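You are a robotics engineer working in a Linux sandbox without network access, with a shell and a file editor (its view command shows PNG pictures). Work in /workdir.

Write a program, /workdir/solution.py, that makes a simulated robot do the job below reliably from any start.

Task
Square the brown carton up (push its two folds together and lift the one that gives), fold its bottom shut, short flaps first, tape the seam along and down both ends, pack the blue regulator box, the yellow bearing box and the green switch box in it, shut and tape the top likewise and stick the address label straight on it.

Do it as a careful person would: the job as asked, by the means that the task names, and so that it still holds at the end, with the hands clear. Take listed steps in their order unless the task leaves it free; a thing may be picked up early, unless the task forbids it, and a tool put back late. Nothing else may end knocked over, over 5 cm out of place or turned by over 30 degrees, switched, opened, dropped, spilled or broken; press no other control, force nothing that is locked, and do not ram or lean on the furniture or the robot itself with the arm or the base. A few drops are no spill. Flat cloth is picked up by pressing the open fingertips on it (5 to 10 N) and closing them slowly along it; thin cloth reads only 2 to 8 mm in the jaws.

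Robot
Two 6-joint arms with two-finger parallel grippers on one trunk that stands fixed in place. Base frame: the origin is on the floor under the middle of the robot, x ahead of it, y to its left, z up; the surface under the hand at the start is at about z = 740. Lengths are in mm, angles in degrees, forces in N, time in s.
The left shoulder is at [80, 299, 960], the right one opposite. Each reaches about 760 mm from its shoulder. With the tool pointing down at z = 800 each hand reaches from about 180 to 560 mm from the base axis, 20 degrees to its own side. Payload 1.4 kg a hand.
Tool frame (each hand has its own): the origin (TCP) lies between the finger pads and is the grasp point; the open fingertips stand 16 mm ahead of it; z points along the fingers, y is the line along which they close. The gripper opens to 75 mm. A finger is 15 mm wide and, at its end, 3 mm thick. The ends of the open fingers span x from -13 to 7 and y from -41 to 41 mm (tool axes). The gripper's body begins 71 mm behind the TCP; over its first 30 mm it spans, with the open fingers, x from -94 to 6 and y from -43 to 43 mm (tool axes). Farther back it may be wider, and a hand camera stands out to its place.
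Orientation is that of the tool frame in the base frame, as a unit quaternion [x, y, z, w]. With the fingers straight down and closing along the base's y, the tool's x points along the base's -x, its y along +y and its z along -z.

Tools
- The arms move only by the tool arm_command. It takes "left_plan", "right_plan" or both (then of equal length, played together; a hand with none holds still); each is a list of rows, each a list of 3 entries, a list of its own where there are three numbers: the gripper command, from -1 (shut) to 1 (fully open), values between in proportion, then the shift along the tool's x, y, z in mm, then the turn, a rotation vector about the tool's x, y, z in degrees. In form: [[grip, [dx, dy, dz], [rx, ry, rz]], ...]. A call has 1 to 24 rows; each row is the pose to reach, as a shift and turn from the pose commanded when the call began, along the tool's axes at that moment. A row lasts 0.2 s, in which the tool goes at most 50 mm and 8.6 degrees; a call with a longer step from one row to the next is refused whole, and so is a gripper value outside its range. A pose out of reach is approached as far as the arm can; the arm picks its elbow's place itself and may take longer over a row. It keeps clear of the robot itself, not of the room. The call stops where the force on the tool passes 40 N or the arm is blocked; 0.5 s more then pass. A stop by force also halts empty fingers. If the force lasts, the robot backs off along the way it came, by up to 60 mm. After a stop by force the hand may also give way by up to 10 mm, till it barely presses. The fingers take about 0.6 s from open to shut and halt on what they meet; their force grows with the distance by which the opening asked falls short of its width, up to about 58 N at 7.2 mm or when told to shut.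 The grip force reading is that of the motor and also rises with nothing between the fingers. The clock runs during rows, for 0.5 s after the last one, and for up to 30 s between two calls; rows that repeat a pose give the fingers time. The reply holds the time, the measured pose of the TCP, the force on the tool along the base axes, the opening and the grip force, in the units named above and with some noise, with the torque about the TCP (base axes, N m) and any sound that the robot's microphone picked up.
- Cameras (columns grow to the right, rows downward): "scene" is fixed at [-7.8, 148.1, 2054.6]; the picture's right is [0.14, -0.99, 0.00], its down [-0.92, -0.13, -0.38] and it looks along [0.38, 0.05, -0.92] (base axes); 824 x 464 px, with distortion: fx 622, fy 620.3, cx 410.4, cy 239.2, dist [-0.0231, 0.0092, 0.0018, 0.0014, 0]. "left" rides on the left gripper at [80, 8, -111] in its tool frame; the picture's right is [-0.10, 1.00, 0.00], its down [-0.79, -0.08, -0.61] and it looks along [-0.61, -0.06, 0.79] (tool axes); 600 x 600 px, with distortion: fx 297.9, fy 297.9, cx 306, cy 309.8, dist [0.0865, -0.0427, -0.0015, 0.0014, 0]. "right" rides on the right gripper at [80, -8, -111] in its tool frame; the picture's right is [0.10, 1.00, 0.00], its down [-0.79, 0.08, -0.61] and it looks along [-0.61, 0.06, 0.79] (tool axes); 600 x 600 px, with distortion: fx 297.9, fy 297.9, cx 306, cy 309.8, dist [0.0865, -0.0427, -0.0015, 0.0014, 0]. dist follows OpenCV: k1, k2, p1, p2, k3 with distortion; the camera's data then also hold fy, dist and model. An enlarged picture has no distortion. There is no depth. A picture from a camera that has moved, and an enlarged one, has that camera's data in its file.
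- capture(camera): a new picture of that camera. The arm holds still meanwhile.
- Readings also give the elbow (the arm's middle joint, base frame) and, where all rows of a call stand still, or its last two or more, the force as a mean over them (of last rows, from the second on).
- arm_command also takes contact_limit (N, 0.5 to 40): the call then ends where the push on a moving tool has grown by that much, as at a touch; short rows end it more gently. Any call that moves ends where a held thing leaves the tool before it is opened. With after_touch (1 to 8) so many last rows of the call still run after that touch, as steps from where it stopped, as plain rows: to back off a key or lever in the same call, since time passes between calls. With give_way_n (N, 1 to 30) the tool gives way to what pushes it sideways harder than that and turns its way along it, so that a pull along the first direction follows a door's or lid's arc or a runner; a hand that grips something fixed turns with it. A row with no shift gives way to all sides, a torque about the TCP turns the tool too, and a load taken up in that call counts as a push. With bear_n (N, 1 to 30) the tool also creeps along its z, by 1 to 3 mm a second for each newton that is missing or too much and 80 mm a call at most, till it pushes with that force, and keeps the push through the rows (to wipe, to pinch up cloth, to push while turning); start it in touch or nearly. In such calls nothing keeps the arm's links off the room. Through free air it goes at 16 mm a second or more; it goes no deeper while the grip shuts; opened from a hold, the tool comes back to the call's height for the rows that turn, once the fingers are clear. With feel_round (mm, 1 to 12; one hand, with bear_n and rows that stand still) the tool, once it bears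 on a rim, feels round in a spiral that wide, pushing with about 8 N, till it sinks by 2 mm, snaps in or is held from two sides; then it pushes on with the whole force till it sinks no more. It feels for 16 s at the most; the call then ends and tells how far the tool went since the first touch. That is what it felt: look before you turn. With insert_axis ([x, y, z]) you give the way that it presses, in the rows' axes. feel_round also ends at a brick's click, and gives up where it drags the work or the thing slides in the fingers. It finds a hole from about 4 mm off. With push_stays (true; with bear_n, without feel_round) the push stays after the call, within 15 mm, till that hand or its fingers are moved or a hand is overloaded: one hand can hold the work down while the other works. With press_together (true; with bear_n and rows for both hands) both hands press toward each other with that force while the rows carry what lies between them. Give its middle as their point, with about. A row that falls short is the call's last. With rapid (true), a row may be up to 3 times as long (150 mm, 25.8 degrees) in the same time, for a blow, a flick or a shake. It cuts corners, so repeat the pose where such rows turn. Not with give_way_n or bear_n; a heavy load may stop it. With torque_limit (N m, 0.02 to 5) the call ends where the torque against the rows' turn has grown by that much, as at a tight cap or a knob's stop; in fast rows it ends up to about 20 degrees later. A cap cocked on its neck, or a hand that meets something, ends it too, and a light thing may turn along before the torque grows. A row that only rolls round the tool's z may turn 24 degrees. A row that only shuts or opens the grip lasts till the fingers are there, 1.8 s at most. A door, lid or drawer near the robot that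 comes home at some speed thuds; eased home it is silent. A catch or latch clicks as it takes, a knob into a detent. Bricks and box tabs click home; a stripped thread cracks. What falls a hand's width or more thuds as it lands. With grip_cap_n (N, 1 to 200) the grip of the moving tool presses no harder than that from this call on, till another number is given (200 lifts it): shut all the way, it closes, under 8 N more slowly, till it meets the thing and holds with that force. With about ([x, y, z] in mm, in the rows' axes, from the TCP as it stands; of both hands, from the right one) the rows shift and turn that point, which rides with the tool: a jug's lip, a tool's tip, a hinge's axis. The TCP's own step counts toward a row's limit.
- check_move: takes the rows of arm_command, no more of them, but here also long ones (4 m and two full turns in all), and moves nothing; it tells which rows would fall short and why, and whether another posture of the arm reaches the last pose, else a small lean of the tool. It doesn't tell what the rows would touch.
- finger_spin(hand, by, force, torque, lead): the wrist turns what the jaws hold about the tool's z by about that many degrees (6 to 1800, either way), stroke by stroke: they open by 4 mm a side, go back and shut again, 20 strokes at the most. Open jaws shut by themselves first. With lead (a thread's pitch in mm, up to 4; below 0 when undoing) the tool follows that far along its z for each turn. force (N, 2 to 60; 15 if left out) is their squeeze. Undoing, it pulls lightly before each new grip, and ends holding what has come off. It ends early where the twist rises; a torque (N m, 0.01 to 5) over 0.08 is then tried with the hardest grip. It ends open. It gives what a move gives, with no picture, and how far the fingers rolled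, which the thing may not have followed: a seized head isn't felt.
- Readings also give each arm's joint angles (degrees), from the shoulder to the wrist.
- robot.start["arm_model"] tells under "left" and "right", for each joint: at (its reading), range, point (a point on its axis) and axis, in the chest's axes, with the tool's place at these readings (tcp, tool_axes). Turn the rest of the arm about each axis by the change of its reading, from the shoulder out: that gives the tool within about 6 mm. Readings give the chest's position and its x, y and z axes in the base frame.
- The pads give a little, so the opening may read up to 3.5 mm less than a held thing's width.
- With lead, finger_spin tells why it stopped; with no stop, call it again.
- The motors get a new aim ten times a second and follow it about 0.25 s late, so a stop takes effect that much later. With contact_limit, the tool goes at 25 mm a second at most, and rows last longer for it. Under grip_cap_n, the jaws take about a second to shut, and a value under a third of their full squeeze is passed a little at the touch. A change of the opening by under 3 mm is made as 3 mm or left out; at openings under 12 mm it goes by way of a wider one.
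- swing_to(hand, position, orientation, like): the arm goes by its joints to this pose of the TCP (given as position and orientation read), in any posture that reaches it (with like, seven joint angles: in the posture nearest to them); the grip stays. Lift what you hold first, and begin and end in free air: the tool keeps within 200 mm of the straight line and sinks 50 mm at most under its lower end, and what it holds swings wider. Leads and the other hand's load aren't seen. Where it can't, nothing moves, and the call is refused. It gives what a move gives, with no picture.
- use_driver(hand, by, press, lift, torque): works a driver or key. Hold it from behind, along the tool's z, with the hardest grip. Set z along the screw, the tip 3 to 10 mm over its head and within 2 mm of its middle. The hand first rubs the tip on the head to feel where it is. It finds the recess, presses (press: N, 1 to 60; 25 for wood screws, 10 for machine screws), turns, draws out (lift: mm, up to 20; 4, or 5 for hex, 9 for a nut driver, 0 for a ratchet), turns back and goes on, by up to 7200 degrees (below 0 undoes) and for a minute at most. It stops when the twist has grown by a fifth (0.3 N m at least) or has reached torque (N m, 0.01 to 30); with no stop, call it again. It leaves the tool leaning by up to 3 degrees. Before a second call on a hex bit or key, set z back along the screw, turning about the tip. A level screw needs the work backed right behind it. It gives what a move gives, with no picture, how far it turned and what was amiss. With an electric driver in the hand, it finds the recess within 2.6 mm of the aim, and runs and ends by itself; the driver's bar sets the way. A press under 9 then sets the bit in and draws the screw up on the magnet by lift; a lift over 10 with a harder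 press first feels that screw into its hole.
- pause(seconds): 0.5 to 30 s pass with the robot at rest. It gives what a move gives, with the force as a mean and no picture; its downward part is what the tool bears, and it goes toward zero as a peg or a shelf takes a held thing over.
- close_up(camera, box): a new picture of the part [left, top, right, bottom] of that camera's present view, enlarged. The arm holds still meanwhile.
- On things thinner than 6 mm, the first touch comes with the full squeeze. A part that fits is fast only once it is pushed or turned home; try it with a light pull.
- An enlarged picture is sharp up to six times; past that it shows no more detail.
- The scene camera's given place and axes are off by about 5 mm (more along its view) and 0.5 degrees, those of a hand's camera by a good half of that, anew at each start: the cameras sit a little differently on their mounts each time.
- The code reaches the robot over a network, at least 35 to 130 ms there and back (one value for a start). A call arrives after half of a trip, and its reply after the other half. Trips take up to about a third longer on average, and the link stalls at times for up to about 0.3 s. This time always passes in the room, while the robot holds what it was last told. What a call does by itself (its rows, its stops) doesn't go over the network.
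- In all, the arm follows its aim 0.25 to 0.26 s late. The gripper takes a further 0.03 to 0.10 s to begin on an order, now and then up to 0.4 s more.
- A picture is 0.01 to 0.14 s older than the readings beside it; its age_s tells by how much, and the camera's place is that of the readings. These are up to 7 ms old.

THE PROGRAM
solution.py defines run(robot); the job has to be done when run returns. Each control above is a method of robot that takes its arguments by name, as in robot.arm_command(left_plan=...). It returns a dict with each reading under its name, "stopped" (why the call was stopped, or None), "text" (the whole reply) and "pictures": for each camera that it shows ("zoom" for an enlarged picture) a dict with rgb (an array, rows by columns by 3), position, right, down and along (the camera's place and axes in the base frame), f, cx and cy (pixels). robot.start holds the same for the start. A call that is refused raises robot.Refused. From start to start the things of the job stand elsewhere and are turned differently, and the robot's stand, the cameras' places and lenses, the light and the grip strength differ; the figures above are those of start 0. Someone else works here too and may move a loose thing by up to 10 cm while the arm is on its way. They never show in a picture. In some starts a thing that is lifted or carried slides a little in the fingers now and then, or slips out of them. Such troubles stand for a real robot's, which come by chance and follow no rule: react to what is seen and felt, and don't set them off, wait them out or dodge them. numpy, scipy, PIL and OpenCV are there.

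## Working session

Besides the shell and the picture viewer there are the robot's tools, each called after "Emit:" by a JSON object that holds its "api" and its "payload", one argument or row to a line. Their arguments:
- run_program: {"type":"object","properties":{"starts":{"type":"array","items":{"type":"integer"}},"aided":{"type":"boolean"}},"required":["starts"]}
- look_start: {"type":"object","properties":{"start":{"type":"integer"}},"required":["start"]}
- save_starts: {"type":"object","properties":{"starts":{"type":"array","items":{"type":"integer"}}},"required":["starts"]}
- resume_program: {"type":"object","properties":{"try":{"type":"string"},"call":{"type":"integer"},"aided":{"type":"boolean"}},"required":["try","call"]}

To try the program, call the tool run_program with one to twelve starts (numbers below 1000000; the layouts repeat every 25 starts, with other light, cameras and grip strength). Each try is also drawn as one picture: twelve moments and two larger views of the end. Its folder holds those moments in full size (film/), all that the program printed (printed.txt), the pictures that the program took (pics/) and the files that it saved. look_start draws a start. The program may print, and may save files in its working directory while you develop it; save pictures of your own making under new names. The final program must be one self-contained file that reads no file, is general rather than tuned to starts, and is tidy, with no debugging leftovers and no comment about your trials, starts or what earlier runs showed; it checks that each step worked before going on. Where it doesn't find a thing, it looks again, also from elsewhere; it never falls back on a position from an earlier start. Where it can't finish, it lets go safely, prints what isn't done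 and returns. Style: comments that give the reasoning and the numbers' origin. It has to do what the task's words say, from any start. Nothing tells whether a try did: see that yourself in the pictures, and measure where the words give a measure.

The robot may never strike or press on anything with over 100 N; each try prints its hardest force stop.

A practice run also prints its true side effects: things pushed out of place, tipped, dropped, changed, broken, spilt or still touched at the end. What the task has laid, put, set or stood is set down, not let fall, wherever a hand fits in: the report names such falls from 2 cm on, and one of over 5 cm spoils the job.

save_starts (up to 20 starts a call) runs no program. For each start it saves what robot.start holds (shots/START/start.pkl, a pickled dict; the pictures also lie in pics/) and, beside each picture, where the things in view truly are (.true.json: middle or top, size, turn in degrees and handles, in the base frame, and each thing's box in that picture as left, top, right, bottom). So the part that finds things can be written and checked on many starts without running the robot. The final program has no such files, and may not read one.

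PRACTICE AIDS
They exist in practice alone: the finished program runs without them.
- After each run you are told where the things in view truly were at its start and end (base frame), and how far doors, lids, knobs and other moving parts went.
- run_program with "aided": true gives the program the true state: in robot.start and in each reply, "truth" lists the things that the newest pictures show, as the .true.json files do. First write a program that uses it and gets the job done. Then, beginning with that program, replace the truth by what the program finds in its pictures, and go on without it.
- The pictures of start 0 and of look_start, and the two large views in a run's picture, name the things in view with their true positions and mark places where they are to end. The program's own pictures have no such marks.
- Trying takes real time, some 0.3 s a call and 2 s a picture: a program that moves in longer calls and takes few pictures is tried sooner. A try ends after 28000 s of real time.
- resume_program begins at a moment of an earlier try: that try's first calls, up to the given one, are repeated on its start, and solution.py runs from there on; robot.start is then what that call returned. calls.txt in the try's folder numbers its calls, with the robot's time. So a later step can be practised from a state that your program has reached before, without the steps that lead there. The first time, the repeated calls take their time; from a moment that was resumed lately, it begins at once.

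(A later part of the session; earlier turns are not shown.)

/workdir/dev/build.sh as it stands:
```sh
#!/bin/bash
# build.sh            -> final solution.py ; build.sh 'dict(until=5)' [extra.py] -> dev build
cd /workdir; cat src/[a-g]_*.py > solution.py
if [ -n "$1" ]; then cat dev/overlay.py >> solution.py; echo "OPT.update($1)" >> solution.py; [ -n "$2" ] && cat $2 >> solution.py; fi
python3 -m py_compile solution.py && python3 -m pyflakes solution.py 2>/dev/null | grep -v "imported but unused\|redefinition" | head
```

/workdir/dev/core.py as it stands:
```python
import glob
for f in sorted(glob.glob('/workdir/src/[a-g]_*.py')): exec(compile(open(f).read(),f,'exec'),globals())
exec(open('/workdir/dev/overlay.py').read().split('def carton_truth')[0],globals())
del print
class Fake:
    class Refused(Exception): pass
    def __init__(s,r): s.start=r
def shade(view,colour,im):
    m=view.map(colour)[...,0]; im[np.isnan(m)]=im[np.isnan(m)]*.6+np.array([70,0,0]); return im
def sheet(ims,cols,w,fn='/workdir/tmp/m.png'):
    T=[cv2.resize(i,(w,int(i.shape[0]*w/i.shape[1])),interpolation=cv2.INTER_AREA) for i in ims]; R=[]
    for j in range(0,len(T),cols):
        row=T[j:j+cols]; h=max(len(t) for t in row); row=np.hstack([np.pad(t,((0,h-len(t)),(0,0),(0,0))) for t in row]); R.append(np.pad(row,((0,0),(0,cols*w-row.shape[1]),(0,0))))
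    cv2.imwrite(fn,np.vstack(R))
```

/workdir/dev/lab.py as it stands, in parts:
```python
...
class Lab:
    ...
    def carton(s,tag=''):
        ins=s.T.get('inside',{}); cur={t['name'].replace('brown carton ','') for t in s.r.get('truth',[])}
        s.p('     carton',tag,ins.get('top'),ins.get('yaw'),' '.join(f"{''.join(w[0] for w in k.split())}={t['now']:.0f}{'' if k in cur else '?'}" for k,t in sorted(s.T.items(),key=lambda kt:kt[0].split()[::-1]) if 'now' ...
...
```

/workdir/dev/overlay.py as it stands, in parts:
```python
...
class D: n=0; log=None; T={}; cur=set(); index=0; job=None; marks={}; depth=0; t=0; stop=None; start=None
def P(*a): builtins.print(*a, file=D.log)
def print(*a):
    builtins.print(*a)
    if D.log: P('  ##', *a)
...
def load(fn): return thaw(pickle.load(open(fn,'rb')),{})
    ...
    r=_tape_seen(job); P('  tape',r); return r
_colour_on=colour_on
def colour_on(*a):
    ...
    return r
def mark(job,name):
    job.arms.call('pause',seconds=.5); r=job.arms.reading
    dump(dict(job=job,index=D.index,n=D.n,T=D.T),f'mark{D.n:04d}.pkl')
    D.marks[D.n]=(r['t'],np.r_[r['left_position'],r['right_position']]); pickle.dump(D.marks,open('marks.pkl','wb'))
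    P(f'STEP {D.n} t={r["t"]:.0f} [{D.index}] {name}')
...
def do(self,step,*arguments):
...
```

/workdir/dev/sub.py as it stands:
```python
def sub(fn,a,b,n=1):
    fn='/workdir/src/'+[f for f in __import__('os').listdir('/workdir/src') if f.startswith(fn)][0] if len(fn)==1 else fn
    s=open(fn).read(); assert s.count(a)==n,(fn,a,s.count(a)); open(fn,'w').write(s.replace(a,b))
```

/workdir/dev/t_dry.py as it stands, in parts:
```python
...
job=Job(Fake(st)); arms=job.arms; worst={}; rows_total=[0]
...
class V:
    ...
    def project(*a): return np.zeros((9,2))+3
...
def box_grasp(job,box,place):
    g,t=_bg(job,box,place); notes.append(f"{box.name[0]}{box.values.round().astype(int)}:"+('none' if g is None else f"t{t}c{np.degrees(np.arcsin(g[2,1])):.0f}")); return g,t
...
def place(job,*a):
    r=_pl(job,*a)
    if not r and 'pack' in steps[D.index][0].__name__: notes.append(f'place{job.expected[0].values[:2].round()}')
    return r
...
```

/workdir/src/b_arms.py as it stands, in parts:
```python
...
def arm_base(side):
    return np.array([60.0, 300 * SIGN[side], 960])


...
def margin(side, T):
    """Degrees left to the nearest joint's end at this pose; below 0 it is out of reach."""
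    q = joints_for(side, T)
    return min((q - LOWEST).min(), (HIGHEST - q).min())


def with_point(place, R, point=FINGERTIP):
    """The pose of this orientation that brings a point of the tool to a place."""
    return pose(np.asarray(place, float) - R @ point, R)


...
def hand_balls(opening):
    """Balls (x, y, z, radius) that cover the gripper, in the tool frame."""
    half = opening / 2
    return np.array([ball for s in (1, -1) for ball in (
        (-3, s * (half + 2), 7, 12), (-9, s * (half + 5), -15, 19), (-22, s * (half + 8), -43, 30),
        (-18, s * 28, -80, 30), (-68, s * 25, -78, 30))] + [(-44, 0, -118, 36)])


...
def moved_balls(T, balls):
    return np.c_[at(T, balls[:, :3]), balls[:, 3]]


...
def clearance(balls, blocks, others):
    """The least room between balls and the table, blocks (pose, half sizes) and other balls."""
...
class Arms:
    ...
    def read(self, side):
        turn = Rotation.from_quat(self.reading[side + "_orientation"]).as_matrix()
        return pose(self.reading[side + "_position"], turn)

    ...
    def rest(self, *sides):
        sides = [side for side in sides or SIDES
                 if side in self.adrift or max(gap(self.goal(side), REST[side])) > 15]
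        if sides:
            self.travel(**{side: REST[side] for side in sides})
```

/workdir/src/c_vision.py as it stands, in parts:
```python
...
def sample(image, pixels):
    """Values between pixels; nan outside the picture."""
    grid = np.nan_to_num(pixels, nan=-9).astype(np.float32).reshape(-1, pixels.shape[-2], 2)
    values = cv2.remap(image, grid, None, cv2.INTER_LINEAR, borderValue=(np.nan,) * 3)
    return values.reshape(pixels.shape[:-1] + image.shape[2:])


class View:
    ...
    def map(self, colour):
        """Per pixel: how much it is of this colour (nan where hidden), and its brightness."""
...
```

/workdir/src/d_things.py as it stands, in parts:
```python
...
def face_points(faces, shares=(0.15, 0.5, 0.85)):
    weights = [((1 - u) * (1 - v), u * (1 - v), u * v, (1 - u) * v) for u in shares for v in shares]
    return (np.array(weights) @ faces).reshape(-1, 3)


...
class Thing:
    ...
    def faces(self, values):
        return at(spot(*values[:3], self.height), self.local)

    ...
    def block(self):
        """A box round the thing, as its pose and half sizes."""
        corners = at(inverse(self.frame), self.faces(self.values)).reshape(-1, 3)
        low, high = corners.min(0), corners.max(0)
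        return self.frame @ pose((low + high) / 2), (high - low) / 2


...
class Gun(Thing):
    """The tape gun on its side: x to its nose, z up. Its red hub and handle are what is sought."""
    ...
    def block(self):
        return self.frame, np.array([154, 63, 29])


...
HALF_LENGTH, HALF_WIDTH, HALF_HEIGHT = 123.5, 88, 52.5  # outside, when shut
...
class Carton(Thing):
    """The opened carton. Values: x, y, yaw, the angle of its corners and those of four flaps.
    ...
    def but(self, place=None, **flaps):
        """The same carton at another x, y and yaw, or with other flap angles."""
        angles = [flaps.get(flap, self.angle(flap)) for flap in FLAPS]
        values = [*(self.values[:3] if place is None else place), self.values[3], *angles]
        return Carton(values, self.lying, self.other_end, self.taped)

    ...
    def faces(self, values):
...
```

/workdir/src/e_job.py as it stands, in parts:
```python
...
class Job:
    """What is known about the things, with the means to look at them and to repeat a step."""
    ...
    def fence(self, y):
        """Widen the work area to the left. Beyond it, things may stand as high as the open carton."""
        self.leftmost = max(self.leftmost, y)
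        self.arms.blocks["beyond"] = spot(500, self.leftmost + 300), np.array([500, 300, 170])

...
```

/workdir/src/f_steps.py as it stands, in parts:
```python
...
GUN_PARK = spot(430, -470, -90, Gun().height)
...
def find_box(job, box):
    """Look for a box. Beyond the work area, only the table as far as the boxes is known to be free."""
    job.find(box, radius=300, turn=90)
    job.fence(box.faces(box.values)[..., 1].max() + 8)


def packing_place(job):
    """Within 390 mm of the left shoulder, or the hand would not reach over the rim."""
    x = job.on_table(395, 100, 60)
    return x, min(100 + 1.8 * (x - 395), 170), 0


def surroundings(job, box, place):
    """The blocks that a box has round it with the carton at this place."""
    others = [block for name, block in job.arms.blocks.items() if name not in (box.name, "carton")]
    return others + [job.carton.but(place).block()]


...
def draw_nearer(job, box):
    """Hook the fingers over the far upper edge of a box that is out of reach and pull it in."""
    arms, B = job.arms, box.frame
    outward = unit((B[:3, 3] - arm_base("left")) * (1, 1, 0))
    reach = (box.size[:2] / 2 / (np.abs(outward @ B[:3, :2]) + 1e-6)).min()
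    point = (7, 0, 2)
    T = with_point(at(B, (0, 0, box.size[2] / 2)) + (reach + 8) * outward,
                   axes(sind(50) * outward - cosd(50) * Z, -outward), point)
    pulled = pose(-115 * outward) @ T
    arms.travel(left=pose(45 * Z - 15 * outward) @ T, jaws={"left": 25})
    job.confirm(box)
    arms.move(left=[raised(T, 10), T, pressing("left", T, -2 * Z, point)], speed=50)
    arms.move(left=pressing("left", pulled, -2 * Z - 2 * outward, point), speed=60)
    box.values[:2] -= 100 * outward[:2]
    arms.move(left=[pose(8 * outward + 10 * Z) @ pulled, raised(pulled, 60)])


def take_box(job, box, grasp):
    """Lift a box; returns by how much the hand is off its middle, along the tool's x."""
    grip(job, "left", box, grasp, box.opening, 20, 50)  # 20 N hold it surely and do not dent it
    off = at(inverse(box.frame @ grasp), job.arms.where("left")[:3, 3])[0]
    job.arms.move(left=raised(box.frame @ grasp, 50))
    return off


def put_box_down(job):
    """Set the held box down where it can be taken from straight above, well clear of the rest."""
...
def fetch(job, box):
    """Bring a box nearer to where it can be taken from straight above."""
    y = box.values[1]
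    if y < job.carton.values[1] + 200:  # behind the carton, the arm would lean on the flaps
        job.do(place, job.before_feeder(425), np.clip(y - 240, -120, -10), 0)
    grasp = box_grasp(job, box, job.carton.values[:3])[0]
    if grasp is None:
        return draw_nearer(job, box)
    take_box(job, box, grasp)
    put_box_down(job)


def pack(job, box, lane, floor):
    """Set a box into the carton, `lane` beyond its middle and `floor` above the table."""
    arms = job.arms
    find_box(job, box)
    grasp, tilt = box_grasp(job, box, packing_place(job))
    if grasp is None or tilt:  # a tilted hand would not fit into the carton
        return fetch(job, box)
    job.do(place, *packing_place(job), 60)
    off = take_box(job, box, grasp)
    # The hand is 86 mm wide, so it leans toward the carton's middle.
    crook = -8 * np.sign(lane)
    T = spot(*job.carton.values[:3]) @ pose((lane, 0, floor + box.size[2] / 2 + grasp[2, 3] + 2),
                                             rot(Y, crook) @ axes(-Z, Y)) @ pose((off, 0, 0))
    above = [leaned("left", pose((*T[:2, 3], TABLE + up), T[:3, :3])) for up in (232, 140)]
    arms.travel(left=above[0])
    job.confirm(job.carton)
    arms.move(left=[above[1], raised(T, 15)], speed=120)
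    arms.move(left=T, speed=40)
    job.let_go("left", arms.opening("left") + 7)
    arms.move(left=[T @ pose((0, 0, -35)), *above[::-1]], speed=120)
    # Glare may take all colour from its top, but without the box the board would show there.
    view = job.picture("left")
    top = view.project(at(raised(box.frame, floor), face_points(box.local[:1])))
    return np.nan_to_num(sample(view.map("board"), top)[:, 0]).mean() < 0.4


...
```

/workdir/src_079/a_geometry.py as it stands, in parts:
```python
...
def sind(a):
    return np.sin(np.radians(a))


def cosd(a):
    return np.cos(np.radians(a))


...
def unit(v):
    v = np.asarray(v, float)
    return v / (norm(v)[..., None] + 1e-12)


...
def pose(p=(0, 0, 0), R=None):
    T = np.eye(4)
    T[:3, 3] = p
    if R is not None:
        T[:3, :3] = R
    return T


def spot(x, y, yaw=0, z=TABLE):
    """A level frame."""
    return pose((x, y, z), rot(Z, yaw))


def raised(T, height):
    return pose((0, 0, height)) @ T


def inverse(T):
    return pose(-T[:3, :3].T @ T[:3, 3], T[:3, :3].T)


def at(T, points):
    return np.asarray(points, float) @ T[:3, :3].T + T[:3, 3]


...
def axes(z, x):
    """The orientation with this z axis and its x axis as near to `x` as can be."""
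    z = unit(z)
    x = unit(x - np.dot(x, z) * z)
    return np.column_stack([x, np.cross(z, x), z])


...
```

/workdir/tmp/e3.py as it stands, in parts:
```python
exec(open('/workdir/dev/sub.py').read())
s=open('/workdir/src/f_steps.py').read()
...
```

```bash
cd /workdir; python3 - <<'E'
exec(open('/workdir/dev/sub.py').read())
sub('f','''    """The blocks that a box has round it with the carton at this place."""
    others = [block for name, block in job.arms.blocks.items() if name not in (box.name, "carton")]
    return others + [job.carton.but(place).block()]
''','''    """The blocks round a box, with the carton at this place give or take 20 mm."""
    T, half = job.carton.but(place).block()
    others = [block for name, block in job.arms.blocks.items() if name not in (box.name, "carton")]
    return others + [(T, half + 20)]
''')
E
export OMP_NUM_THREADS=1; (for s in 0 1 2 3 4 5 6 7 8 9 10 11; do PACK=1 python3 dev/t_dry.py $s; done > tmp/d1.txt 2>&1 & for s in 12 13 14 15 16 17 19 20 21 22 23 24; do PACK=1 python3 dev/t_dry.py $s; done > tmp/d2.txt 2>&1; wait); cat tmp/d1.txt tmp/d2.txt | grep -v "look:107\|robot time\|pack:715 carton (-\?[0-9], "; tail -n +5 tmp/r2.txt
```

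```text
room left 1:pack:716 carton (-11, 40, 41)
room left 2:pack:716 carton (-1, 22, 23)
0 b[582 418 102]:t0c-5 place[395. 100.] y[ 358  490 -133]:t0c10 g[677 339  87]:none g[677 339  87]:none g[577 333  87]:t0c0
room left 2:pack:716 carton (3, 48, 49)
room left 3:pack:716 carton (2, 22, 23)
1 b[467 409 -72]:t0c0 place[395. 100.] y[567 297   8]:t0c0 g[505 523 108]:t25c0 g[505 523 108]:t25c0 g[350 360 180]:t0c0
room left 1:pack:716 carton (-9, 24, 25)
room left 3:pack:716 carton (2, 22, 23)
2 b[379 483  42]:t-25c0 b[379 483  42]:t-25c0 b[371 360   0]:t0c0 place[395. 100.] y[663 393  93]:t-35c0 y[663 393  93]:t-35c0 y[371 360  90]:t0c0 g[ 616  486 -111]:t-40c0 g[ 616  486 -111]:t-40c0 g[371 360 180]:t0c0
room left 3:pack:716 carton (-2, 12, 13)
3 b[ 434  361 -102]:t0c0 place[395. 100.] y[611 244  71]:t0c10 g[613 419  91]:t0c10
room left 2:pack:716 carton (3, 20, 21)
room left 3:pack:716 carton (-2, 16, 17)
4 b[ 514  395 -141]:t0c0 place[395. 100.] y[ 368  415 -110]:t0c0 g[ 628  382 -116]:t0c10
room left 3:pack:716 carton (2, 22, 23)
5 b[516 361 102]:t0c0 place[395. 100.] y[360 398  15]:t0c0 g[ 626  281 -158]:t-20c-10 place[405. -10.] g[ 626  281 -158]:t-25c0 g[350 360 180]:t0c0 place[395. 100.]
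room left 1:pack:716 carton (-9, 30, 31)
room left 2:pack:716 carton (3, 22, 23)
6 b[ 288  390 -113]:t0c0 place[395. 100.] y[ 583  482 -114]:t-25c0 y[ 583  482 -114]:t-25c0 y[350 360 180]:t0c0 g[ 434  479 -179]:t0c0
room left 1:grip:77 beyond (0, 14, 15)
room left 1:pack:716 carton (4, 20, 22)
room left 3:pack:716 carton (2, 22, 23)
7 b[384 498 164]:t0c15 place[395. 100.] y[ 699  312 -110]:t-45c0 y[ 699  312 -110]:t-45c0 y[375 360 -90]:t0c0 g[ 715  176 -180]:none place[425. -64.] g[ 715  176 -180]:t-50c0 g[375 360 180]:t0c0 place[395. 100.]
room left 1:pack:716 carton (-9, 24, 25)
room left 3:pack:716 carton (2, 22, 23)
8 b[488 485 -70]:t15c0 b[488 485 -70]:t15c0 b[365 360   0]:t0c0 place[395. 100.] y[ 688  211 -159]:t-40c-5 place[425. -29.] y[ 688  211 -159]:t-45c0 y[365 360 180]:t0c0 place[395. 100.] g[622 488  67]:t-40c0 g[622 488  67]:t-40c0 g[365 360   0]:t0c0
9 b[307 490  72]:t-30c0 b[307 490  72]:t-30c0 b[350 440   0]:t0c0 place[395. 100.] y[430 336  29]:t0c0 g[608 316 107]:t0c-5
room left 2:pack:716 carton (3, 20, 21)
room left 3:pack:716 carton (2, 22, 23)
10 b[449 550  69]:t-35c0 b[449 550  69]:t-35c0 b[450 480   0]:t0c0 place[395. 100.] y[328 417 -65]:t0c0 g[583 416 159]:t-15c0 g[583 416 159]:t-15c0 g[350 360 180]:t0c0
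room left 1:pack:716 carton (-9, 24, 25)
room left 3:pack:716 carton (2, 22, 23)
11 b[662 455 147]:t-45c0 b[662 455 147]:t-45c0 b[385 360 180]:t0c0 place[395. 100.] y[572 426  93]:t0c-5 g[678 338  36]:t-40c0 g[678 338  36]:t-40c0 g[385 360   0]:t0c0
room left 1:put_box_down:684 beyond (1, 0, 31)
room left 1:pack:716 carton (-9, 24, 25)
room left 2:pack:716 carton (3, 38, 39)
12 b[617 525  84]:t35c5 b[617 525  84]:t35c5 b[350 360 180]:t0c0 place[395. 100.] y[675 432  85]:t-40c0 y[675 432  85]:t-40c0 y[350 360  90]:t0c0 g[410 519   2]:t0c15
room left 1:pack:716 carton (-9, 24, 25)
room left 3:pack:716 carton (2, 20, 21)
13 b[299 330  -7]:t0c0 place[395. 100.] y[342 458 -66]:t0c0 g[424 339  -6]:t0c0
room left 2:grip:77 beyond (0, 20, 21)
14 b[294 389 112]:t0c0 place[395. 100.] y[452 474 107]:t0c5 g[ 540  398 -144]:t0c-10
room left 2:pack:716 carton (3, 38, 39)
room left 3:draw_nearer:657 beyond (-8, 22, 23)
15 b[413 441  48]:t0c0 place[395. 100.] y[657 326  72]:t-30c0 y[657 326  72]:t-30c0 y[350 360  90]:t0c0 g[611 522 148]:none g[611 522 148]:none g[518 485 148]:t0c5
room left 1:grip:77 beyond (3, 24, 26)
room left 1:put_box_down:684 beyond (3, 0, 36)
room left 1:pack:716 carton (-9, 24, 25)
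room left 2:pack:716 carton (1, 30, 31)
margin left 3:draw_nearer:659 (-9.9, array([-8., 85., 19., 26., 90.,  0.]), 'off', array([4., 0.]))
room left 3:pack:716 carton (-1, 42, 43)
16 b[ 698  502 -147]:t-50c15 b[ 698  502 -147]:t-50c15 b[377 360 180]:t0c0 place[395. 100.] y[ 546  391 -114]:t0c-5 g[712 397 -68]:none g[712 397 -68]:none g[613 382 -68]:t0c-10
room left 1:grip:77 beyond (-3, 22, 23)
room left 1:put_box_down:684 beyond (5, 0, 12)
margin left 3:draw_nearer:659 (-8.4, array([-10.,  85.,  20.,  25.,  90.,   0.]), 'off', array([4., 0.]))
room left 3:pack:716 carton (-1, 48, 49)
17 b[553 502  19]:t-55c15 b[553 502  19]:t-55c15 b[416 400   0]:t0c0 place[421. 147.] y[620 359 168]:t0c10 g[710 410 107]:none g[710 410 107]:none g[611 393 107]:t0c-10
room left 2:pack:716 carton (3, 40, 41)
room left 3:pack:716 carton (2, 22, 23)
19 b[438 477 -26]:t0c0 place[395. 100.] y[539 416 109]:t0c0 g[ 656  438 -166]:t-35c0 g[ 656  438 -166]:t-35c0 g[350 360 180]:t0c0
room left 1:pack:716 carton (-9, 22, 23)
room left 2:pack:716 carton (3, 36, 37)
room left 3:pack:716 carton (2, 22, 23)
20 b[323 453 159]:t0c0 place[395. 100.] y[486 378  78]:t0c0 g[ 597  474 -150]:t-25c0 g[ 597  474 -150]:t-25c0 g[350 360 180]:t0c0
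room left 1:pack:716 carton (4, 22, 24)
21 b[385 535 139]:t0c15 place[395. 100.] y[634 413   7]:t-30c0 y[634 413   7]:t-30c0 y[350 360   0]:t0c0 g[631 235 -80]:t0c-15
room left 2:pack:716 carton (3, 38, 39)
room left 3:pack:716 carton (2, 22, 23)
22 b[ 451  342 -110]:t0c0 place[397. 104.] y[476 521  34]:t25c0 y[476 521  34]:t25c0 y[392 360  90]:t0c0 g[633 328 -16]:t-25c0 g[633 328 -16]:t-25c0 g[392 360   0]:t0c0
room left 1:grip:77 beyond (3, 26, 27)
room left 1:pack:716 carton (-9, 24, 25)
room left 2:pack:716 carton (3, 22, 23)
room left 3:pack:716 carton (0, 18, 19)
23 b[408 494  54]:t-35c0 b[408 494  54]:t-35c0 b[350 360   0]:t0c0 place[395. 100.] y[ 472  391 -160]:t0c0 g[538 320  -3]:t0c5
room left 1:put_box_down:684 beyond (4, 0, 43)
room left 1:pack:716 carton (-9, 24, 25)
margin left 3:draw_nearer:659 (1.0, array([15., 80., 30., 20., 90., -0.]), 'off', array([0., 0.]))
24 b[536 518 -93]:t25c0 b[536 518 -93]:t25c0 b[370 360   0]:t0c0 place[395. 100.] y[ 525  385 -171]:t0c0 g[692 131  57]:none place[ 425. -109.] g[692 131  57]:none g[595 157  57]:t0c-15 place[395. 100.]
```

```bash
cd /workdir; python3 - <<'E'
exec(open('/workdir/dev/sub.py').read())
sub('f','''    if grasp is None or tilt:  # a tilted hand would not fit into the carton
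        return fetch(job, box)
''','''    # A tilted hand would not fit into the carton, and an arm that reaches behind it leans on the flaps.
    if grasp is None or tilt or box.values[1] < packing_place(job)[1] + HALF_LENGTH + 50:
        return fetch(job, box)
''')
sub('f','''    if y < job.carton.values[1] + 200:  # behind the carton, the arm would lean on the flaps
''','''    if y < job.carton.values[1] + HALF_LENGTH + 75:
''')
sub('f','''    """Hook the fingers over the far upper edge of a box that is out of reach and pull it in."""
    arms, B = job.arms, box.frame
    outward = unit((B[:3, 3] - arm_base("left")) * (1, 1, 0))
''','''    """Hook the fingers over the far upper edge of a box that cannot be grasped, and pull it in.

    A far one comes toward the shoulder, for the reach's sake; a near one not toward the table's edge.
    """
    arms, B = job.arms, box.frame
    outward = unit((B[:3, 3] - arm_base("left") - np.interp(B[0, 3], (450, 650), (380, 0)) * X) * (1, 1, 0))
''')
E
cat > tmp/t_mc.py <<'E'
exec(open('/workdir/dev/core.py').read())
import sys
st=pickle.load(open(f'/workdir/shots/0/start.pkl','rb')); rng=np.random.default_rng(int(sys.argv[1])); C={}
for n in range(70):
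    job=Job(Fake(st)); job.edge=spot(rng.uniform(215,360),0); job.label.values[0]=job.edge[0,3]+420
    job.carton=Carton([440,-10,0,90,0,0,0,0],other_end=90); box=job.boxes[n%3]
    box.values=np.r_[rng.uniform(job.edge[0,3]+50,min(725,job.label.values[0]-10)),rng.uniform(280,550),rng.uniform(-180,180)]
    if n%5==0: box.values[:2]=rng.uniform(570,720),rng.uniform(100,300)
    v0=box.values.copy(); seq=''
    for k in range(4):
        job.fence(box.faces(box.values)[...,1].max()+8)
        g,t=box_grasp(job,box,packing_place(job))
        if g is not None and not t and box.values[1]>=packing_place(job)[1]+173: seq+='U'; break
        g,t=box_grasp(job,box,(425,np.clip(box.values[1]-240,-120,-10),0))
        if g is not None: seq+='T'; break
        B=box.frame; outward = unit((B[:3, 3] - arm_base("left") - np.interp(B[0, 3], (450, 650), (380, 0)) * X) * (1, 1, 0))
        reach = (box.size[:2] / 2 / (np.abs(outward @ B[:3, :2]) + 1e-6)).min()
        T = with_point(at(B, (0, 0, box.size[2] / 2)) + (reach + 8) * outward, axes(sind(50) * outward - cosd(50) * Z, -outward), (7,0,2))
        m=margin('left',T); c=clearance(moved_balls(T,hand_balls(25)),[job.arms.blocks['beyond']],np.zeros((1,4)))
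        seq+='d'; box.values[:2]-=100*outward[:2]; print(box.name[0],v0.round(),'drag margin',round(m),round(margin('left',pose(-115*outward)@T)),'room',round(c),'->',box.values[:2].round(),'edge',round(job.edge[0,3]))
    C[seq]=C.get(seq,0)+1
print(C)
E
export OMP_NUM_THREADS=1; (python3 tmp/t_mc.py 1 > tmp/d1.txt 2>&1 & python3 tmp/t_mc.py 2 > tmp/d2.txt 2>&1; wait); cat tmp/d1.txt tmp/d2.txt
```

```text
g [651. 155.  81.] drag margin 37 66 room 26 -> [554. 179.] edge 285
b [665. 440. -86.] drag margin 25 71 room 32 -> [568. 418.] edge 308
g [694. 503. 139.] drag margin -17 60 room -13 -> [598. 473.] edge 313
g [ 629.  101. -116.] drag margin 40 65 room 26 -> [536. 136.] edge 269
g [602. 499. -57.] drag margin 51 58 room -8 -> [511. 458.] edge 341
b [652. 476. -49.] drag margin 26 71 room 13 -> [556. 448.] edge 300
b [660. 284.  93.] drag margin 37 66 room 32 -> [560. 286.] edge 356
g [650. 485. -50.] drag margin 31 69 room 6 -> [555. 455.] edge 244
g [660. 461. 124.] drag margin 30 69 room 26 -> [563. 435.] edge 353
b [534. 541. -15.] drag margin 62 52 room -22 -> [461. 472.] edge 277
{'T': 30, 'U': 30, 'dT': 4, 'dU': 6}
b [597. 504.  -1.] drag margin 43 63 room -22 -> [507. 462.] edge 344
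b [671. 440.  96.] drag margin 21 72 room 32 -> [574. 418.] edge 271
g [457. 526. 166.] drag margin 46 40 room -16 -> [444. 426.] edge 304
{'T': 38, 'U': 29, 'dU': 3}
```

```bash
cd /workdir; python3 - <<'E'
s=open('dev/overlay.py').read()
i,j=s.index('_colour_on=colour_on'),s.index('def mark(')
s=s[:i]+'''_box_grasp=box_grasp
def box_grasp(job,box,place):
    g,t=_box_grasp(job,box,place); P('  grasp',box.name[0],box.values,'none' if g is None else f"t{t} c{np.degrees(np.arcsin(g[2,1])):.0f}",'fence',round(job.leftmost)); return g,t
_picture=Job.picture
def picture(self,camera):
    import sys
    v=_picture(self,camera); f=sys._getframe(1)
    if f.f_code.co_name=='pack':
        box=f.f_locals['box']; top=v.project(at(raised(box.frame,f.f_locals['floor']),face_points(box.local[:1]))); im=v.rgb[...,::-1].copy()
        [cv2.circle(im,tuple(p.astype(int)),2,(0,0,255),-1) for p in top if np.isfinite(p).all()]; cv2.imwrite(f'in{D.n:04d}.jpg',im)
        c=D.T.get('brown carton inside'); t=D.T.get(box.name)
        P('  packed board',np.nan_to_num(sample(v.map('board'),top)[:,0]).mean().round(2),'off',round(f.f_locals['off'],1),'TRUE',at(inverse(spot(*c['top'][:2],(c['yaw']+180)%180-90)),t['centre']) if c and t else '')
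    return v
Job.picture=picture
'''+s[j:]
open('dev/overlay.py','w').write(s)
E
cat > tmp/x1.py <<'E'
def stage(job,box):
    real=job.carton; job.carton=Carton([430,-120,0,90,0,0,0,0],other_end=90)
    job.arms.blocks['carton']=real.block()
    try:
        find_box(job,box); g,t=box_grasp(job,box,packing_place(job))
        if g is not None and not t:
            if box.values[1]>440: P('  off',take_box(job,box,g)); put_box_down(job)
            return True
        g=box_grasp(job,box,job.carton.values[:3])[0]
        if g is None: return draw_nearer(job,box)
        P('  off',take_box(job,box,g)); put_box_down(job); job.arms.rest(); find_box(job,box); return True
    finally: job.carton=real
def gun_test(job):
    job.do(move_gun,spot(520,-420,-170,Gun().height)); job.do(move_gun,GUN_PARK); return True
def plan(job):
    b,y,g=job.boxes
    return {'a':[(find_carton,),(calibrate,),(find_tools,),(move_gun,GUN_PARK),(drag_flat,),(calibrate,),(find_boxes,),(stage,b),(stage,y),(stage,g),(gun_test,),(peel_label,)]}
E
dev/build.sh 'dict()' tmp/x1.py
```

```text
(no output)
```

Emit:
{"api": "run_program", "payload": {
  "starts": [47,17,34,16,2],
  "aided": true
}}

```text
start 47: the program ran to its end; ended at 397 s after 230 calls; force stops 0; side effects: address label is still touched; picture: runs/080_start47/film.png
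truly, at the start (base frame, mm): brown carton middle [515.0, 141.0, 742.0], turned -77.0 degrees; blue regulator box middle [451.0, 342.0, 760.0], turned -110.0 degrees; brown carton inside top [471.0, 131.0, 828.0], turned -77.0 degrees; yellow bearing box middle [477.0, 521.0, 755.0], turned 34.0 degrees; green switch box middle [633.0, 327.0, 757.0], turned -16.0 degrees; address label middle [765.0, -58.0, 815.0], turned -93.0 degrees; brown carton back bottom flap middle [460.0, -45.0, 752.0], turned to 0.0 degrees (shut 90.0, open 0.0); brown carton right bottom flap middle [472.0, -79.0, 745.0], turned to -0.0 degrees (shut 90.0, open 0.0); brown carton front bottom flap middle [423.0, 121.0, 742.0], turned to 0.0 degrees (shut 90.0, open 0.0); brown carton left bottom flap middle [420.0, 156.0, 749.0], turned to 0.0 degrees (shut 90.0, open 0.0); brown carton back wall middle [552.0, -25.0, 752.0], turned to 178.0 degrees (shut 90.0, open 0.0); brown carton left wall middle [507.0, 175.0, 749.0], turned to 2.0 degrees (shut 90.0, open 0.0); red tape gun middle [536.0, -214.0, 769.0], turned -6.0 degrees; brown carton left top flap middle [595.0, 195.0, 749.0], turned to 0.0 degrees (shut 90.0, open 0.0); brown carton back top flap middle [644.0, -4.0, 752.0], turned to 0.0 degrees (shut 90.0, open 0.0); brown carton front top flap middle [607.0, 161.0, 742.0], turned to 0.0 degrees (shut 90.0, open 0.0)
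truly, at the end (base frame, mm): brown carton middle [435.0, 55.0, 742.0], turned -88.0 degrees; blue regulator box middle [451.0, 342.0, 760.0], turned -110.0 degrees; brown carton inside top [390.0, 53.0, 828.0], turned -88.0 degrees; yellow bearing box middle [377.0, 465.0, 755.0], turned 91.0 degrees; green switch box middle [492.0, 466.0, 757.0], turned 1.0 degrees; address label middle [295.0, -214.0, 1001.0], turned 86.0 degrees; brown carton back bottom flap middle [347.0, -118.0, 752.0], turned to 0.0 degrees (shut 90.0, open 0.0); brown carton left bottom flap middle [344.0, 87.0, 749.0], turned to 0.0 degrees (shut 90.0, open 0.0); brown carton back wall middle [441.0, -115.0, 752.0], turned to 178.0 degrees (shut 90.0, open 0.0); brown carton front bottom flap middle [341.0, 52.0, 742.0], turned to 0.1 degrees (shut 90.0, open 0.0); red tape gun middle [422.0, -457.0, 769.0], turned -89.0 degrees; brown carton left wall middle [434.0, 90.0, 749.0], turned to 2.0 degrees (shut 90.0, open 0.0); brown carton back top flap middle [534.0, -112.0, 752.0], turned to 0.0 degrees (shut 90.0, open 0.0); brown carton left top flap middle [523.0, 93.0, 749.0], turned to 0.0 degrees (shut 90.0, open 0.0)
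truly, parts that move: brown carton back bottom flap turns from 90 (shut) to 0 (open) degrees: 0 at the start, 0 to 0 on the way, 0 at the end; brown carton right bottom flap turns from 90 (shut) to 0 (open) degrees: -0 at the start, -0 to -0 on the way, 0 at the end; brown carton front bottom flap turns from 90 (shut) to 0 (open) degrees: 0 at the start, 0 to 0.1 on the way, 0.1 at the end; brown carton left bottom flap turns from 90 (shut) to 0 (open) degrees: 0 at the start, 0 to 0 on the way, 0 at the end; brown carton back wall turns from 90 (shut) to 0 (open) degrees: 178 at the start, 178 to 178 on the way, 178 at the end; brown carton left wall turns from 90 (shut) to 0 (open) degrees: 2 at the start, 2 to 2 on the way, 2 at the end; brown carton left top flap turns from 90 (shut) to 0 (open) degrees: 0 at the start, 0 to 0 on the way, 0 at the end; brown carton back top flap turns from 90 (shut) to 0 (open) degrees: 0 at the start, 0 to 0 on the way, 0 at the end
move_gun: the arm stopped: stopped in row 4 (right hand): the held thing left the tool; the commanded pose is now the measured one
the tape gun has slipped out of the fingers

start 17: the program ran to its end; ended at 340 s after 193 calls; force stops 0; side effects: address label is still touched; picture: runs/080_start17/film.png
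truly, at the start (base frame, mm): brown carton middle [459.0, 203.0, 742.0], turned -78.0 degrees; blue regulator box middle [553.0, 502.0, 760.0], turned 19.0 degrees; brown carton inside top [415.0, 193.0, 828.0], turned -78.0 degrees; yellow bearing box middle [620.0, 359.0, 755.0], turned 168.0 degrees; green switch box middle [710.0, 410.0, 757.0], turned 107.0 degrees; address label middle [754.0, -70.0, 815.0], turned -79.0 degrees; brown carton left bottom flap middle [364.0, 218.0, 749.0], turned to 0.0 degrees (shut 90.0, open 0.0); brown carton back bottom flap middle [403.0, 17.0, 752.0], turned to 0.0 degrees (shut 90.0, open 0.0); brown carton front bottom flap middle [367.0, 183.0, 742.0], turned to 0.0 degrees (shut 90.0, open 0.0); brown carton left wall middle [451.0, 237.0, 749.0], turned to 2.0 degrees (shut 90.0, open 0.0); brown carton back wall middle [495.0, 37.0, 752.0], turned to 178.0 degrees (shut 90.0, open 0.0); brown carton left top flap middle [539.0, 256.0, 749.0], turned to 0.0 degrees (shut 90.0, open 0.0); brown carton front top flap middle [551.0, 223.0, 742.0], turned to 0.0 degrees (shut 90.0, open 0.0); brown carton back top flap middle [587.0, 57.0, 752.0], turned to 0.0 degrees (shut 90.0, open 0.0)
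truly, at the end (base frame, mm): brown carton middle [456.0, 56.0, 742.0], turned -87.0 degrees; blue regulator box middle [428.0, 408.0, 760.0], turned 3.0 degrees; brown carton inside top [411.0, 53.0, 828.0], turned -87.0 degrees; yellow bearing box middle [573.0, 334.0, 755.0], turned -156.0 degrees; green switch box middle [602.0, 392.0, 757.0], turned 107.0 degrees; address label middle [312.0, -227.0, 996.0], turned 84.0 degrees; brown carton back bottom flap middle [372.0, -119.0, 752.0], turned to 0.0 degrees (shut 90.0, open 0.0); brown carton left bottom flap middle [364.0, 86.0, 749.0], turned to 0.0 degrees (shut 90.0, open 0.0); brown carton back wall middle [465.0, -114.0, 752.0], turned to 178.0 degrees (shut 90.0, open 0.0); brown carton front bottom flap middle [362.0, 50.0, 742.0], turned to 0.1 degrees (shut 90.0, open 0.0); brown carton left wall middle [454.0, 91.0, 749.0], turned to 2.0 degrees (shut 90.0, open 0.0); red tape gun middle [443.0, -470.0, 769.0], turned -90.0 degrees; brown carton back top flap middle [559.0, -109.0, 752.0], turned to 0.0 degrees (shut 90.0, open 0.0); brown carton left top flap middle [544.0, 96.0, 749.0], turned to 0.0 degrees (shut 90.0, open 0.0); brown carton front top flap middle [549.0, 61.0, 742.0], turned to 0.0 degrees (shut 90.0, open 0.0)
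truly, parts that move: brown carton left bottom flap turns from 90 (shut) to 0 (open) degrees: 0 at the start, 0 to 0 on the way, 0 at the end; brown carton back bottom flap turns from 90 (shut) to 0 (open) degrees: 0 at the start, 0 to 0 on the way, 0 at the end; brown carton front bottom flap turns from 90 (shut) to 0 (open) degrees: 0 at the start, 0 to 0.1 on the way, 0.1 at the end; brown carton left wall turns from 90 (shut) to 0 (open) degrees: 2 at the start, 2 to 2 on the way, 2 at the end; brown carton back wall turns from 90 (shut) to 0 (open) degrees: 178 at the start, 178 to 178 on the way, 178 at the end; brown carton left top flap turns from 90 (shut) to 0 (open) degrees: 0 at the start, 0 to 0 on the way, 0 at the end; brown carton front top flap turns from 90 (shut) to 0 (open) degrees: 0 at the start, 0 to 0 on the way, 0 at the end; brown carton back top flap turns from 90 (shut) to 0 (open) degrees: 0 at the start, 0 to 0 on the way, 0 at the end

start 34: the program ran to its end; ended at 346 s after 206 calls; force stops 0; side effects: address label is still touched; picture: runs/080_start34/film.png
truly, at the start (base frame, mm): brown carton middle [405.0, 175.0, 742.0], turned -90.0 degrees; blue regulator box middle [307.0, 490.0, 760.0], turned 72.0 degrees; brown carton inside top [360.0, 175.0, 828.0], turned -90.0 degrees; yellow bearing box middle [430.0, 336.0, 755.0], turned 29.0 degrees; green switch box middle [608.0, 316.0, 757.0], turned 107.0 degrees; address label middle [640.0, -60.0, 815.0], turned -90.0 degrees; brown carton back bottom flap middle [311.0, 5.0, 752.0], turned to 0.0 degrees (shut 90.0, open 0.0); brown carton back wall middle [405.0, 5.0, 752.0], turned to 178.0 degrees (shut 90.0, open 0.0); brown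 carton front bottom flap middle [311.0, 175.0, 742.0], turned to 0.0 degrees (shut 90.0, open 0.0); brown carton left bottom flap middle [315.0, 210.0, 749.0], turned to 0.0 degrees (shut 90.0, open 0.0); brown carton left wall middle [405.0, 210.0, 749.0], turned to 2.0 degrees (shut 90.0, open 0.0); brown carton back top flap middle [499.0, 5.0, 752.0], turned to 0.0 degrees (shut 90.0, open 0.0); brown carton front top flap middle [499.0, 175.0, 742.0], turned to 0.0 degrees (shut 90.0, open 0.0); brown carton left top flap middle [495.0, 210.0, 749.0], turned to 0.0 degrees (shut 90.0, open 0.0); red tape gun middle [449.0, -246.0, 769.0], turned 10.0 degrees
truly, at the end (base frame, mm): brown carton middle [424.0, 51.0, 742.0], turned -91.0 degrees; blue regulator box middle [336.0, 442.0, 760.0], turned 1.0 degrees; brown carton inside top [379.0, 52.0, 828.0], turned -91.0 degrees; yellow bearing box middle [430.0, 336.0, 755.0], turned 29.0 degrees; green switch box middle [608.0, 316.0, 757.0], turned 107.0 degrees; address label middle [295.0, -220.0, 993.0], turned 85.0 degrees; brown carton back bottom flap middle [327.0, -117.0, 752.0], turned to 0.0 degrees (shut 90.0, open 0.0); brown carton left bottom flap middle [335.0, 88.0, 749.0], turned to 0.0 degrees (shut 90.0, open 0.0); brown carton back wall middle [421.0, -119.0, 752.0], turned to 178.0 degrees (shut 90.0, open 0.0); brown carton front bottom flap middle [330.0, 53.0, 742.0], turned to 0.1 degrees (shut 90.0, open 0.0); brown carton left wall middle [424.0, 86.0, 749.0], turned to 2.0 degrees (shut 90.0, open 0.0); red tape gun middle [423.0, -472.0, 769.0], turned -91.0 degrees; brown carton back top flap middle [515.0, -121.0, 752.0], turned to 0.0 degrees (shut 90.0, open 0.0); brown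 carton left top flap middle [514.0, 85.0, 749.0], turned to 0.0 degrees (shut 90.0, open 0.0); brown carton front top flap middle [518.0, 49.0, 742.0], turned to 0.0 degrees (shut 90.0, open 0.0)
truly, parts that move: brown carton back bottom flap turns from 90 (shut) to 0 (open) degrees: 0 at the start, 0 to 0 on the way, 0 at the end; brown carton back wall turns from 90 (shut) to 0 (open) degrees: 178 at the start, 178 to 178 on the way, 178 at the end; brown carton front bottom flap turns from 90 (shut) to 0 (open) degrees: 0 at the start, 0 to 0.1 on the way, 0.1 at the end; brown carton left bottom flap turns from 90 (shut) to 0 (open) degrees: 0 at the start, 0 to 0 on the way, 0 at the end; brown carton left wall turns from 90 (shut) to 0 (open) degrees: 2 at the start, 2 to 2 on the way, 2 at the end; brown carton back top flap turns from 90 (shut) to 0 (open) degrees: 0 at the start, 0 to 0 on the way, 0 at the end; brown carton front top flap turns from 90 (shut) to 0 (open) degrees: 0 at the start, 0 to 0 on the way, 0 at the end; brown carton left top flap turns from 90 (shut) to 0 (open) degrees: 0 at the start, 0 to 0 on the way, 0 at the end

start 16: the program ran to its end; ended at 365 s after 198 calls; force stops 0; side effects: address label is still touched; picture: runs/080_start16/film.png
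truly, at the start (base frame, mm): brown carton middle [505.0, 225.0, 742.0], turned -90.0 degrees; blue regulator box middle [698.0, 502.0, 760.0], turned -147.0 degrees; brown carton inside top [460.0, 225.0, 828.0], turned -90.0 degrees; yellow bearing box middle [546.0, 391.0, 755.0], turned -114.0 degrees; green switch box middle [712.0, 397.0, 757.0], turned -68.0 degrees; address label middle [740.0, -10.0, 815.0], turned -90.0 degrees; brown carton back bottom flap middle [411.0, 55.0, 752.0], turned to 0.0 degrees (shut 90.0, open 0.0); brown carton right bottom flap middle [415.0, 20.0, 745.0], turned to -0.0 degrees (shut 90.0, open 0.0); brown carton back wall middle [505.0, 55.0, 752.0], turned to 178.0 degrees (shut 90.0, open 0.0); brown carton front bottom flap middle [411.0, 225.0, 742.0], turned to 0.0 degrees (shut 90.0, open 0.0); brown carton left bottom flap middle [415.0, 260.0, 749.0], turned to 0.0 degrees (shut 90.0, open 0.0); dustpan middle [-40.0, 710.0, 832.0], turned 90.0 degrees; brown carton back top flap middle [599.0, 55.0, 752.0], turned to 0.0 degrees (shut 90.0, open 0.0); red tape gun middle [549.0, -196.0, 769.0], turned 10.0 degrees; brown carton left wall middle [505.0, 260.0, 749.0], turned to 2.0 degrees (shut 90.0, open 0.0)
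truly, at the end (base frame, mm): brown carton middle [447.0, 50.0, 742.0], turned -89.0 degrees; blue regulator box middle [380.0, 451.0, 760.0], turned 179.0 degrees; brown carton inside top [403.0, 49.0, 828.0], turned -89.0 degrees; yellow bearing box middle [546.0, 391.0, 755.0], turned -114.0 degrees; green switch box middle [613.0, 381.0, 757.0], turned -68.0 degrees; address label middle [304.0, -232.0, 996.0], turned 83.0 degrees; brown carton back bottom flap middle [356.0, -121.0, 752.0], turned to 0.0 degrees (shut 90.0, open 0.0); brown carton left bottom flap middle [357.0, 84.0, 749.0], turned to 0.0 degrees (shut 90.0, open 0.0); brown carton front bottom flap middle [353.0, 49.0, 742.0], turned to 0.1 degrees (shut 90.0, open 0.0); brown carton back wall middle [450.0, -120.0, 752.0], turned to 178.0 degrees (shut 90.0, open 0.0); brown carton left wall middle [447.0, 85.0, 749.0], turned to 2.0 degrees (shut 90.0, open 0.0); red tape gun middle [414.0, -476.0, 769.0], turned -92.0 degrees; brown carton left top flap middle [537.0, 86.0, 749.0], turned to 0.0 degrees (shut 90.0, open 0.0); brown carton back top flap middle [543.0, -118.0, 752.0], turned to 0.0 degrees (shut 90.0, open 0.0); brown carton front top flap middle [541.0, 51.0, 742.0], turned to 0.0 degrees (shut 90.0, open 0.0)
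truly, parts that move: brown carton back bottom flap turns from 90 (shut) to 0 (open) degrees: 0 at the start, 0 to 0 on the way, 0 at the end; brown carton right bottom flap turns from 90 (shut) to 0 (open) degrees: -0 at the start, -0 to -0 on the way, 0 at the end; brown carton back wall turns from 90 (shut) to 0 (open) degrees: 178 at the start, 178 to 178 on the way, 178 at the end; brown carton front bottom flap turns from 90 (shut) to 0 (open) degrees: 0 at the start, 0 to 0.1 on the way, 0.1 at the end; brown carton left bottom flap turns from 90 (shut) to 0 (open) degrees: 0 at the start, 0 to 0 on the way, 0 at the end; brown carton back top flap turns from 90 (shut) to 0 (open) degrees: 0 at the start, 0 to 0 on the way, 0 at the end; brown carton left wall turns from 90 (shut) to 0 (open) degrees: 2 at the start, 2 to 2 on the way, 2 at the end; brown carton left top flap turns from 90 (shut) to 0 (open) degrees: 0 at the start, 0 to 0 on the way, 0 at the end

start 2: the program ran to its end; ended at 436 s after 247 calls; force stops 0; side effects: address label is still touched; picture: runs/080_start2/film.png
truly, at the start (base frame, mm): blue regulator box middle [379.0, 483.0, 760.0], turned 42.0 degrees; brown carton inside top [472.0, 191.0, 828.0], turned -94.0 degrees; yellow bearing box middle [663.0, 393.0, 755.0], turned 93.0 degrees; green switch box middle [616.0, 486.0, 757.0], turned -111.0 degrees; address label middle [740.0, -10.0, 815.0], turned -90.0 degrees; brown carton back bottom flap middle [412.0, 25.0, 752.0], turned to 0.0 degrees (shut 90.0, open 0.0); brown carton right bottom flap middle [414.0, -10.0, 745.0], turned to -0.0 degrees (shut 90.0, open 0.0); brown carton left bottom flap middle [430.0, 229.0, 749.0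], turned to 0.0 degrees (shut 90.0, open 0.0); brown carton back wall middle [506.0, 19.0, 752.0], turned to 178.0 degrees (shut 90.0, open 0.0); brown carton front bottom flap middle [423.0, 195.0, 742.0], turned to 0.0 degrees (shut 90.0, open 0.0); brown carton left wall middle [519.0, 223.0, 749.0], turned to 2.0 degrees (shut 90.0, open 0.0); brown carton back top flap middle [599.0, 13.0, 752.0], turned to 0.0 degrees (shut 90.0, open 0.0); red tape gun middle [549.0, -196.0, 769.0], turned 10.0 degrees; brown carton left top flap middle [609.0, 217.0, 749.0], turned to 0.0 degrees (shut 90.0, open 0.0); brown carton front top flap middle [611.0, 182.0, 742.0], turned to 0.0 degrees (shut 90.0, open 0.0)
truly, at the end (base frame, mm): brown carton middle [452.0, 52.0, 742.0], turned -89.0 degrees; blue regulator box middle [380.0, 358.0, 760.0], turned 0.0 degrees; brown carton inside top [408.0, 52.0, 828.0], turned -89.0 degrees; yellow bearing box middle [522.0, 357.0, 755.0], turned 90.0 degrees; green switch box middle [388.0, 475.0, 757.0], turned 179.0 degrees; address label middle [310.0, -226.0, 1002.0], turned 85.0 degrees; brown carton back bottom flap middle [360.0, -118.0, 752.0], turned to 0.0 degrees (shut 90.0, open 0.0); brown carton left bottom flap middle [362.0, 87.0, 749.0], turned to 0.0 degrees (shut 90.0, open 0.0); brown carton back wall middle [454.0, -117.0, 752.0], turned to 178.0 degrees (shut 90.0, open 0.0); brown carton front bottom flap middle [358.0, 52.0, 742.0], turned to 0.1 degrees (shut 90.0, open 0.0); brown carton left wall middle [452.0, 88.0, 749.0], turned to 2.0 degrees (shut 90.0, open 0.0); red tape gun middle [425.0, -476.0, 769.0], turned -91.0 degrees; brown carton back top flap middle [548.0, -116.0, 752.0],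 turned to 0.0 degrees (shut 90.0, open 0.0); brown carton left top flap middle [542.0, 89.0, 749.0], turned to 0.0 degrees (shut 90.0, open 0.0); brown carton front top flap middle [546.0, 53.0, 742.0], turned to 0.0 degrees (shut 90.0, open 0.0)
truly, parts that move: brown carton back bottom flap turns from 90 (shut) to 0 (open) degrees: 0 at the start, 0 to 0 on the way, 0 at the end; brown carton right bottom flap turns from 90 (shut) to 0 (open) degrees: -0 at the start, -0 to -0 on the way, 0 at the end; brown carton left bottom flap turns from 90 (shut) to 0 (open) degrees: 0 at the start, 0 to 0 on the way, 0 at the end; brown carton back wall turns from 90 (shut) to 0 (open) degrees: 178 at the start, 178 to 178 on the way, 178 at the end; brown carton front bottom flap turns from 90 (shut) to 0 (open) degrees: 0 at the start, 0 to 0.1 on the way, 0.1 at the end; brown carton left wall turns from 90 (shut) to 0 (open) degrees: 2 at the start, 2 to 2 on the way, 2 at the end; brown carton back top flap turns from 90 (shut) to 0 (open) degrees: 0 at the start, 0 to 0 on the way, 0 at the end; brown carton left top flap turns from 90 (shut) to 0 (open) degrees: 0 at the start, 0 to 0 on the way, 0 at the end
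```

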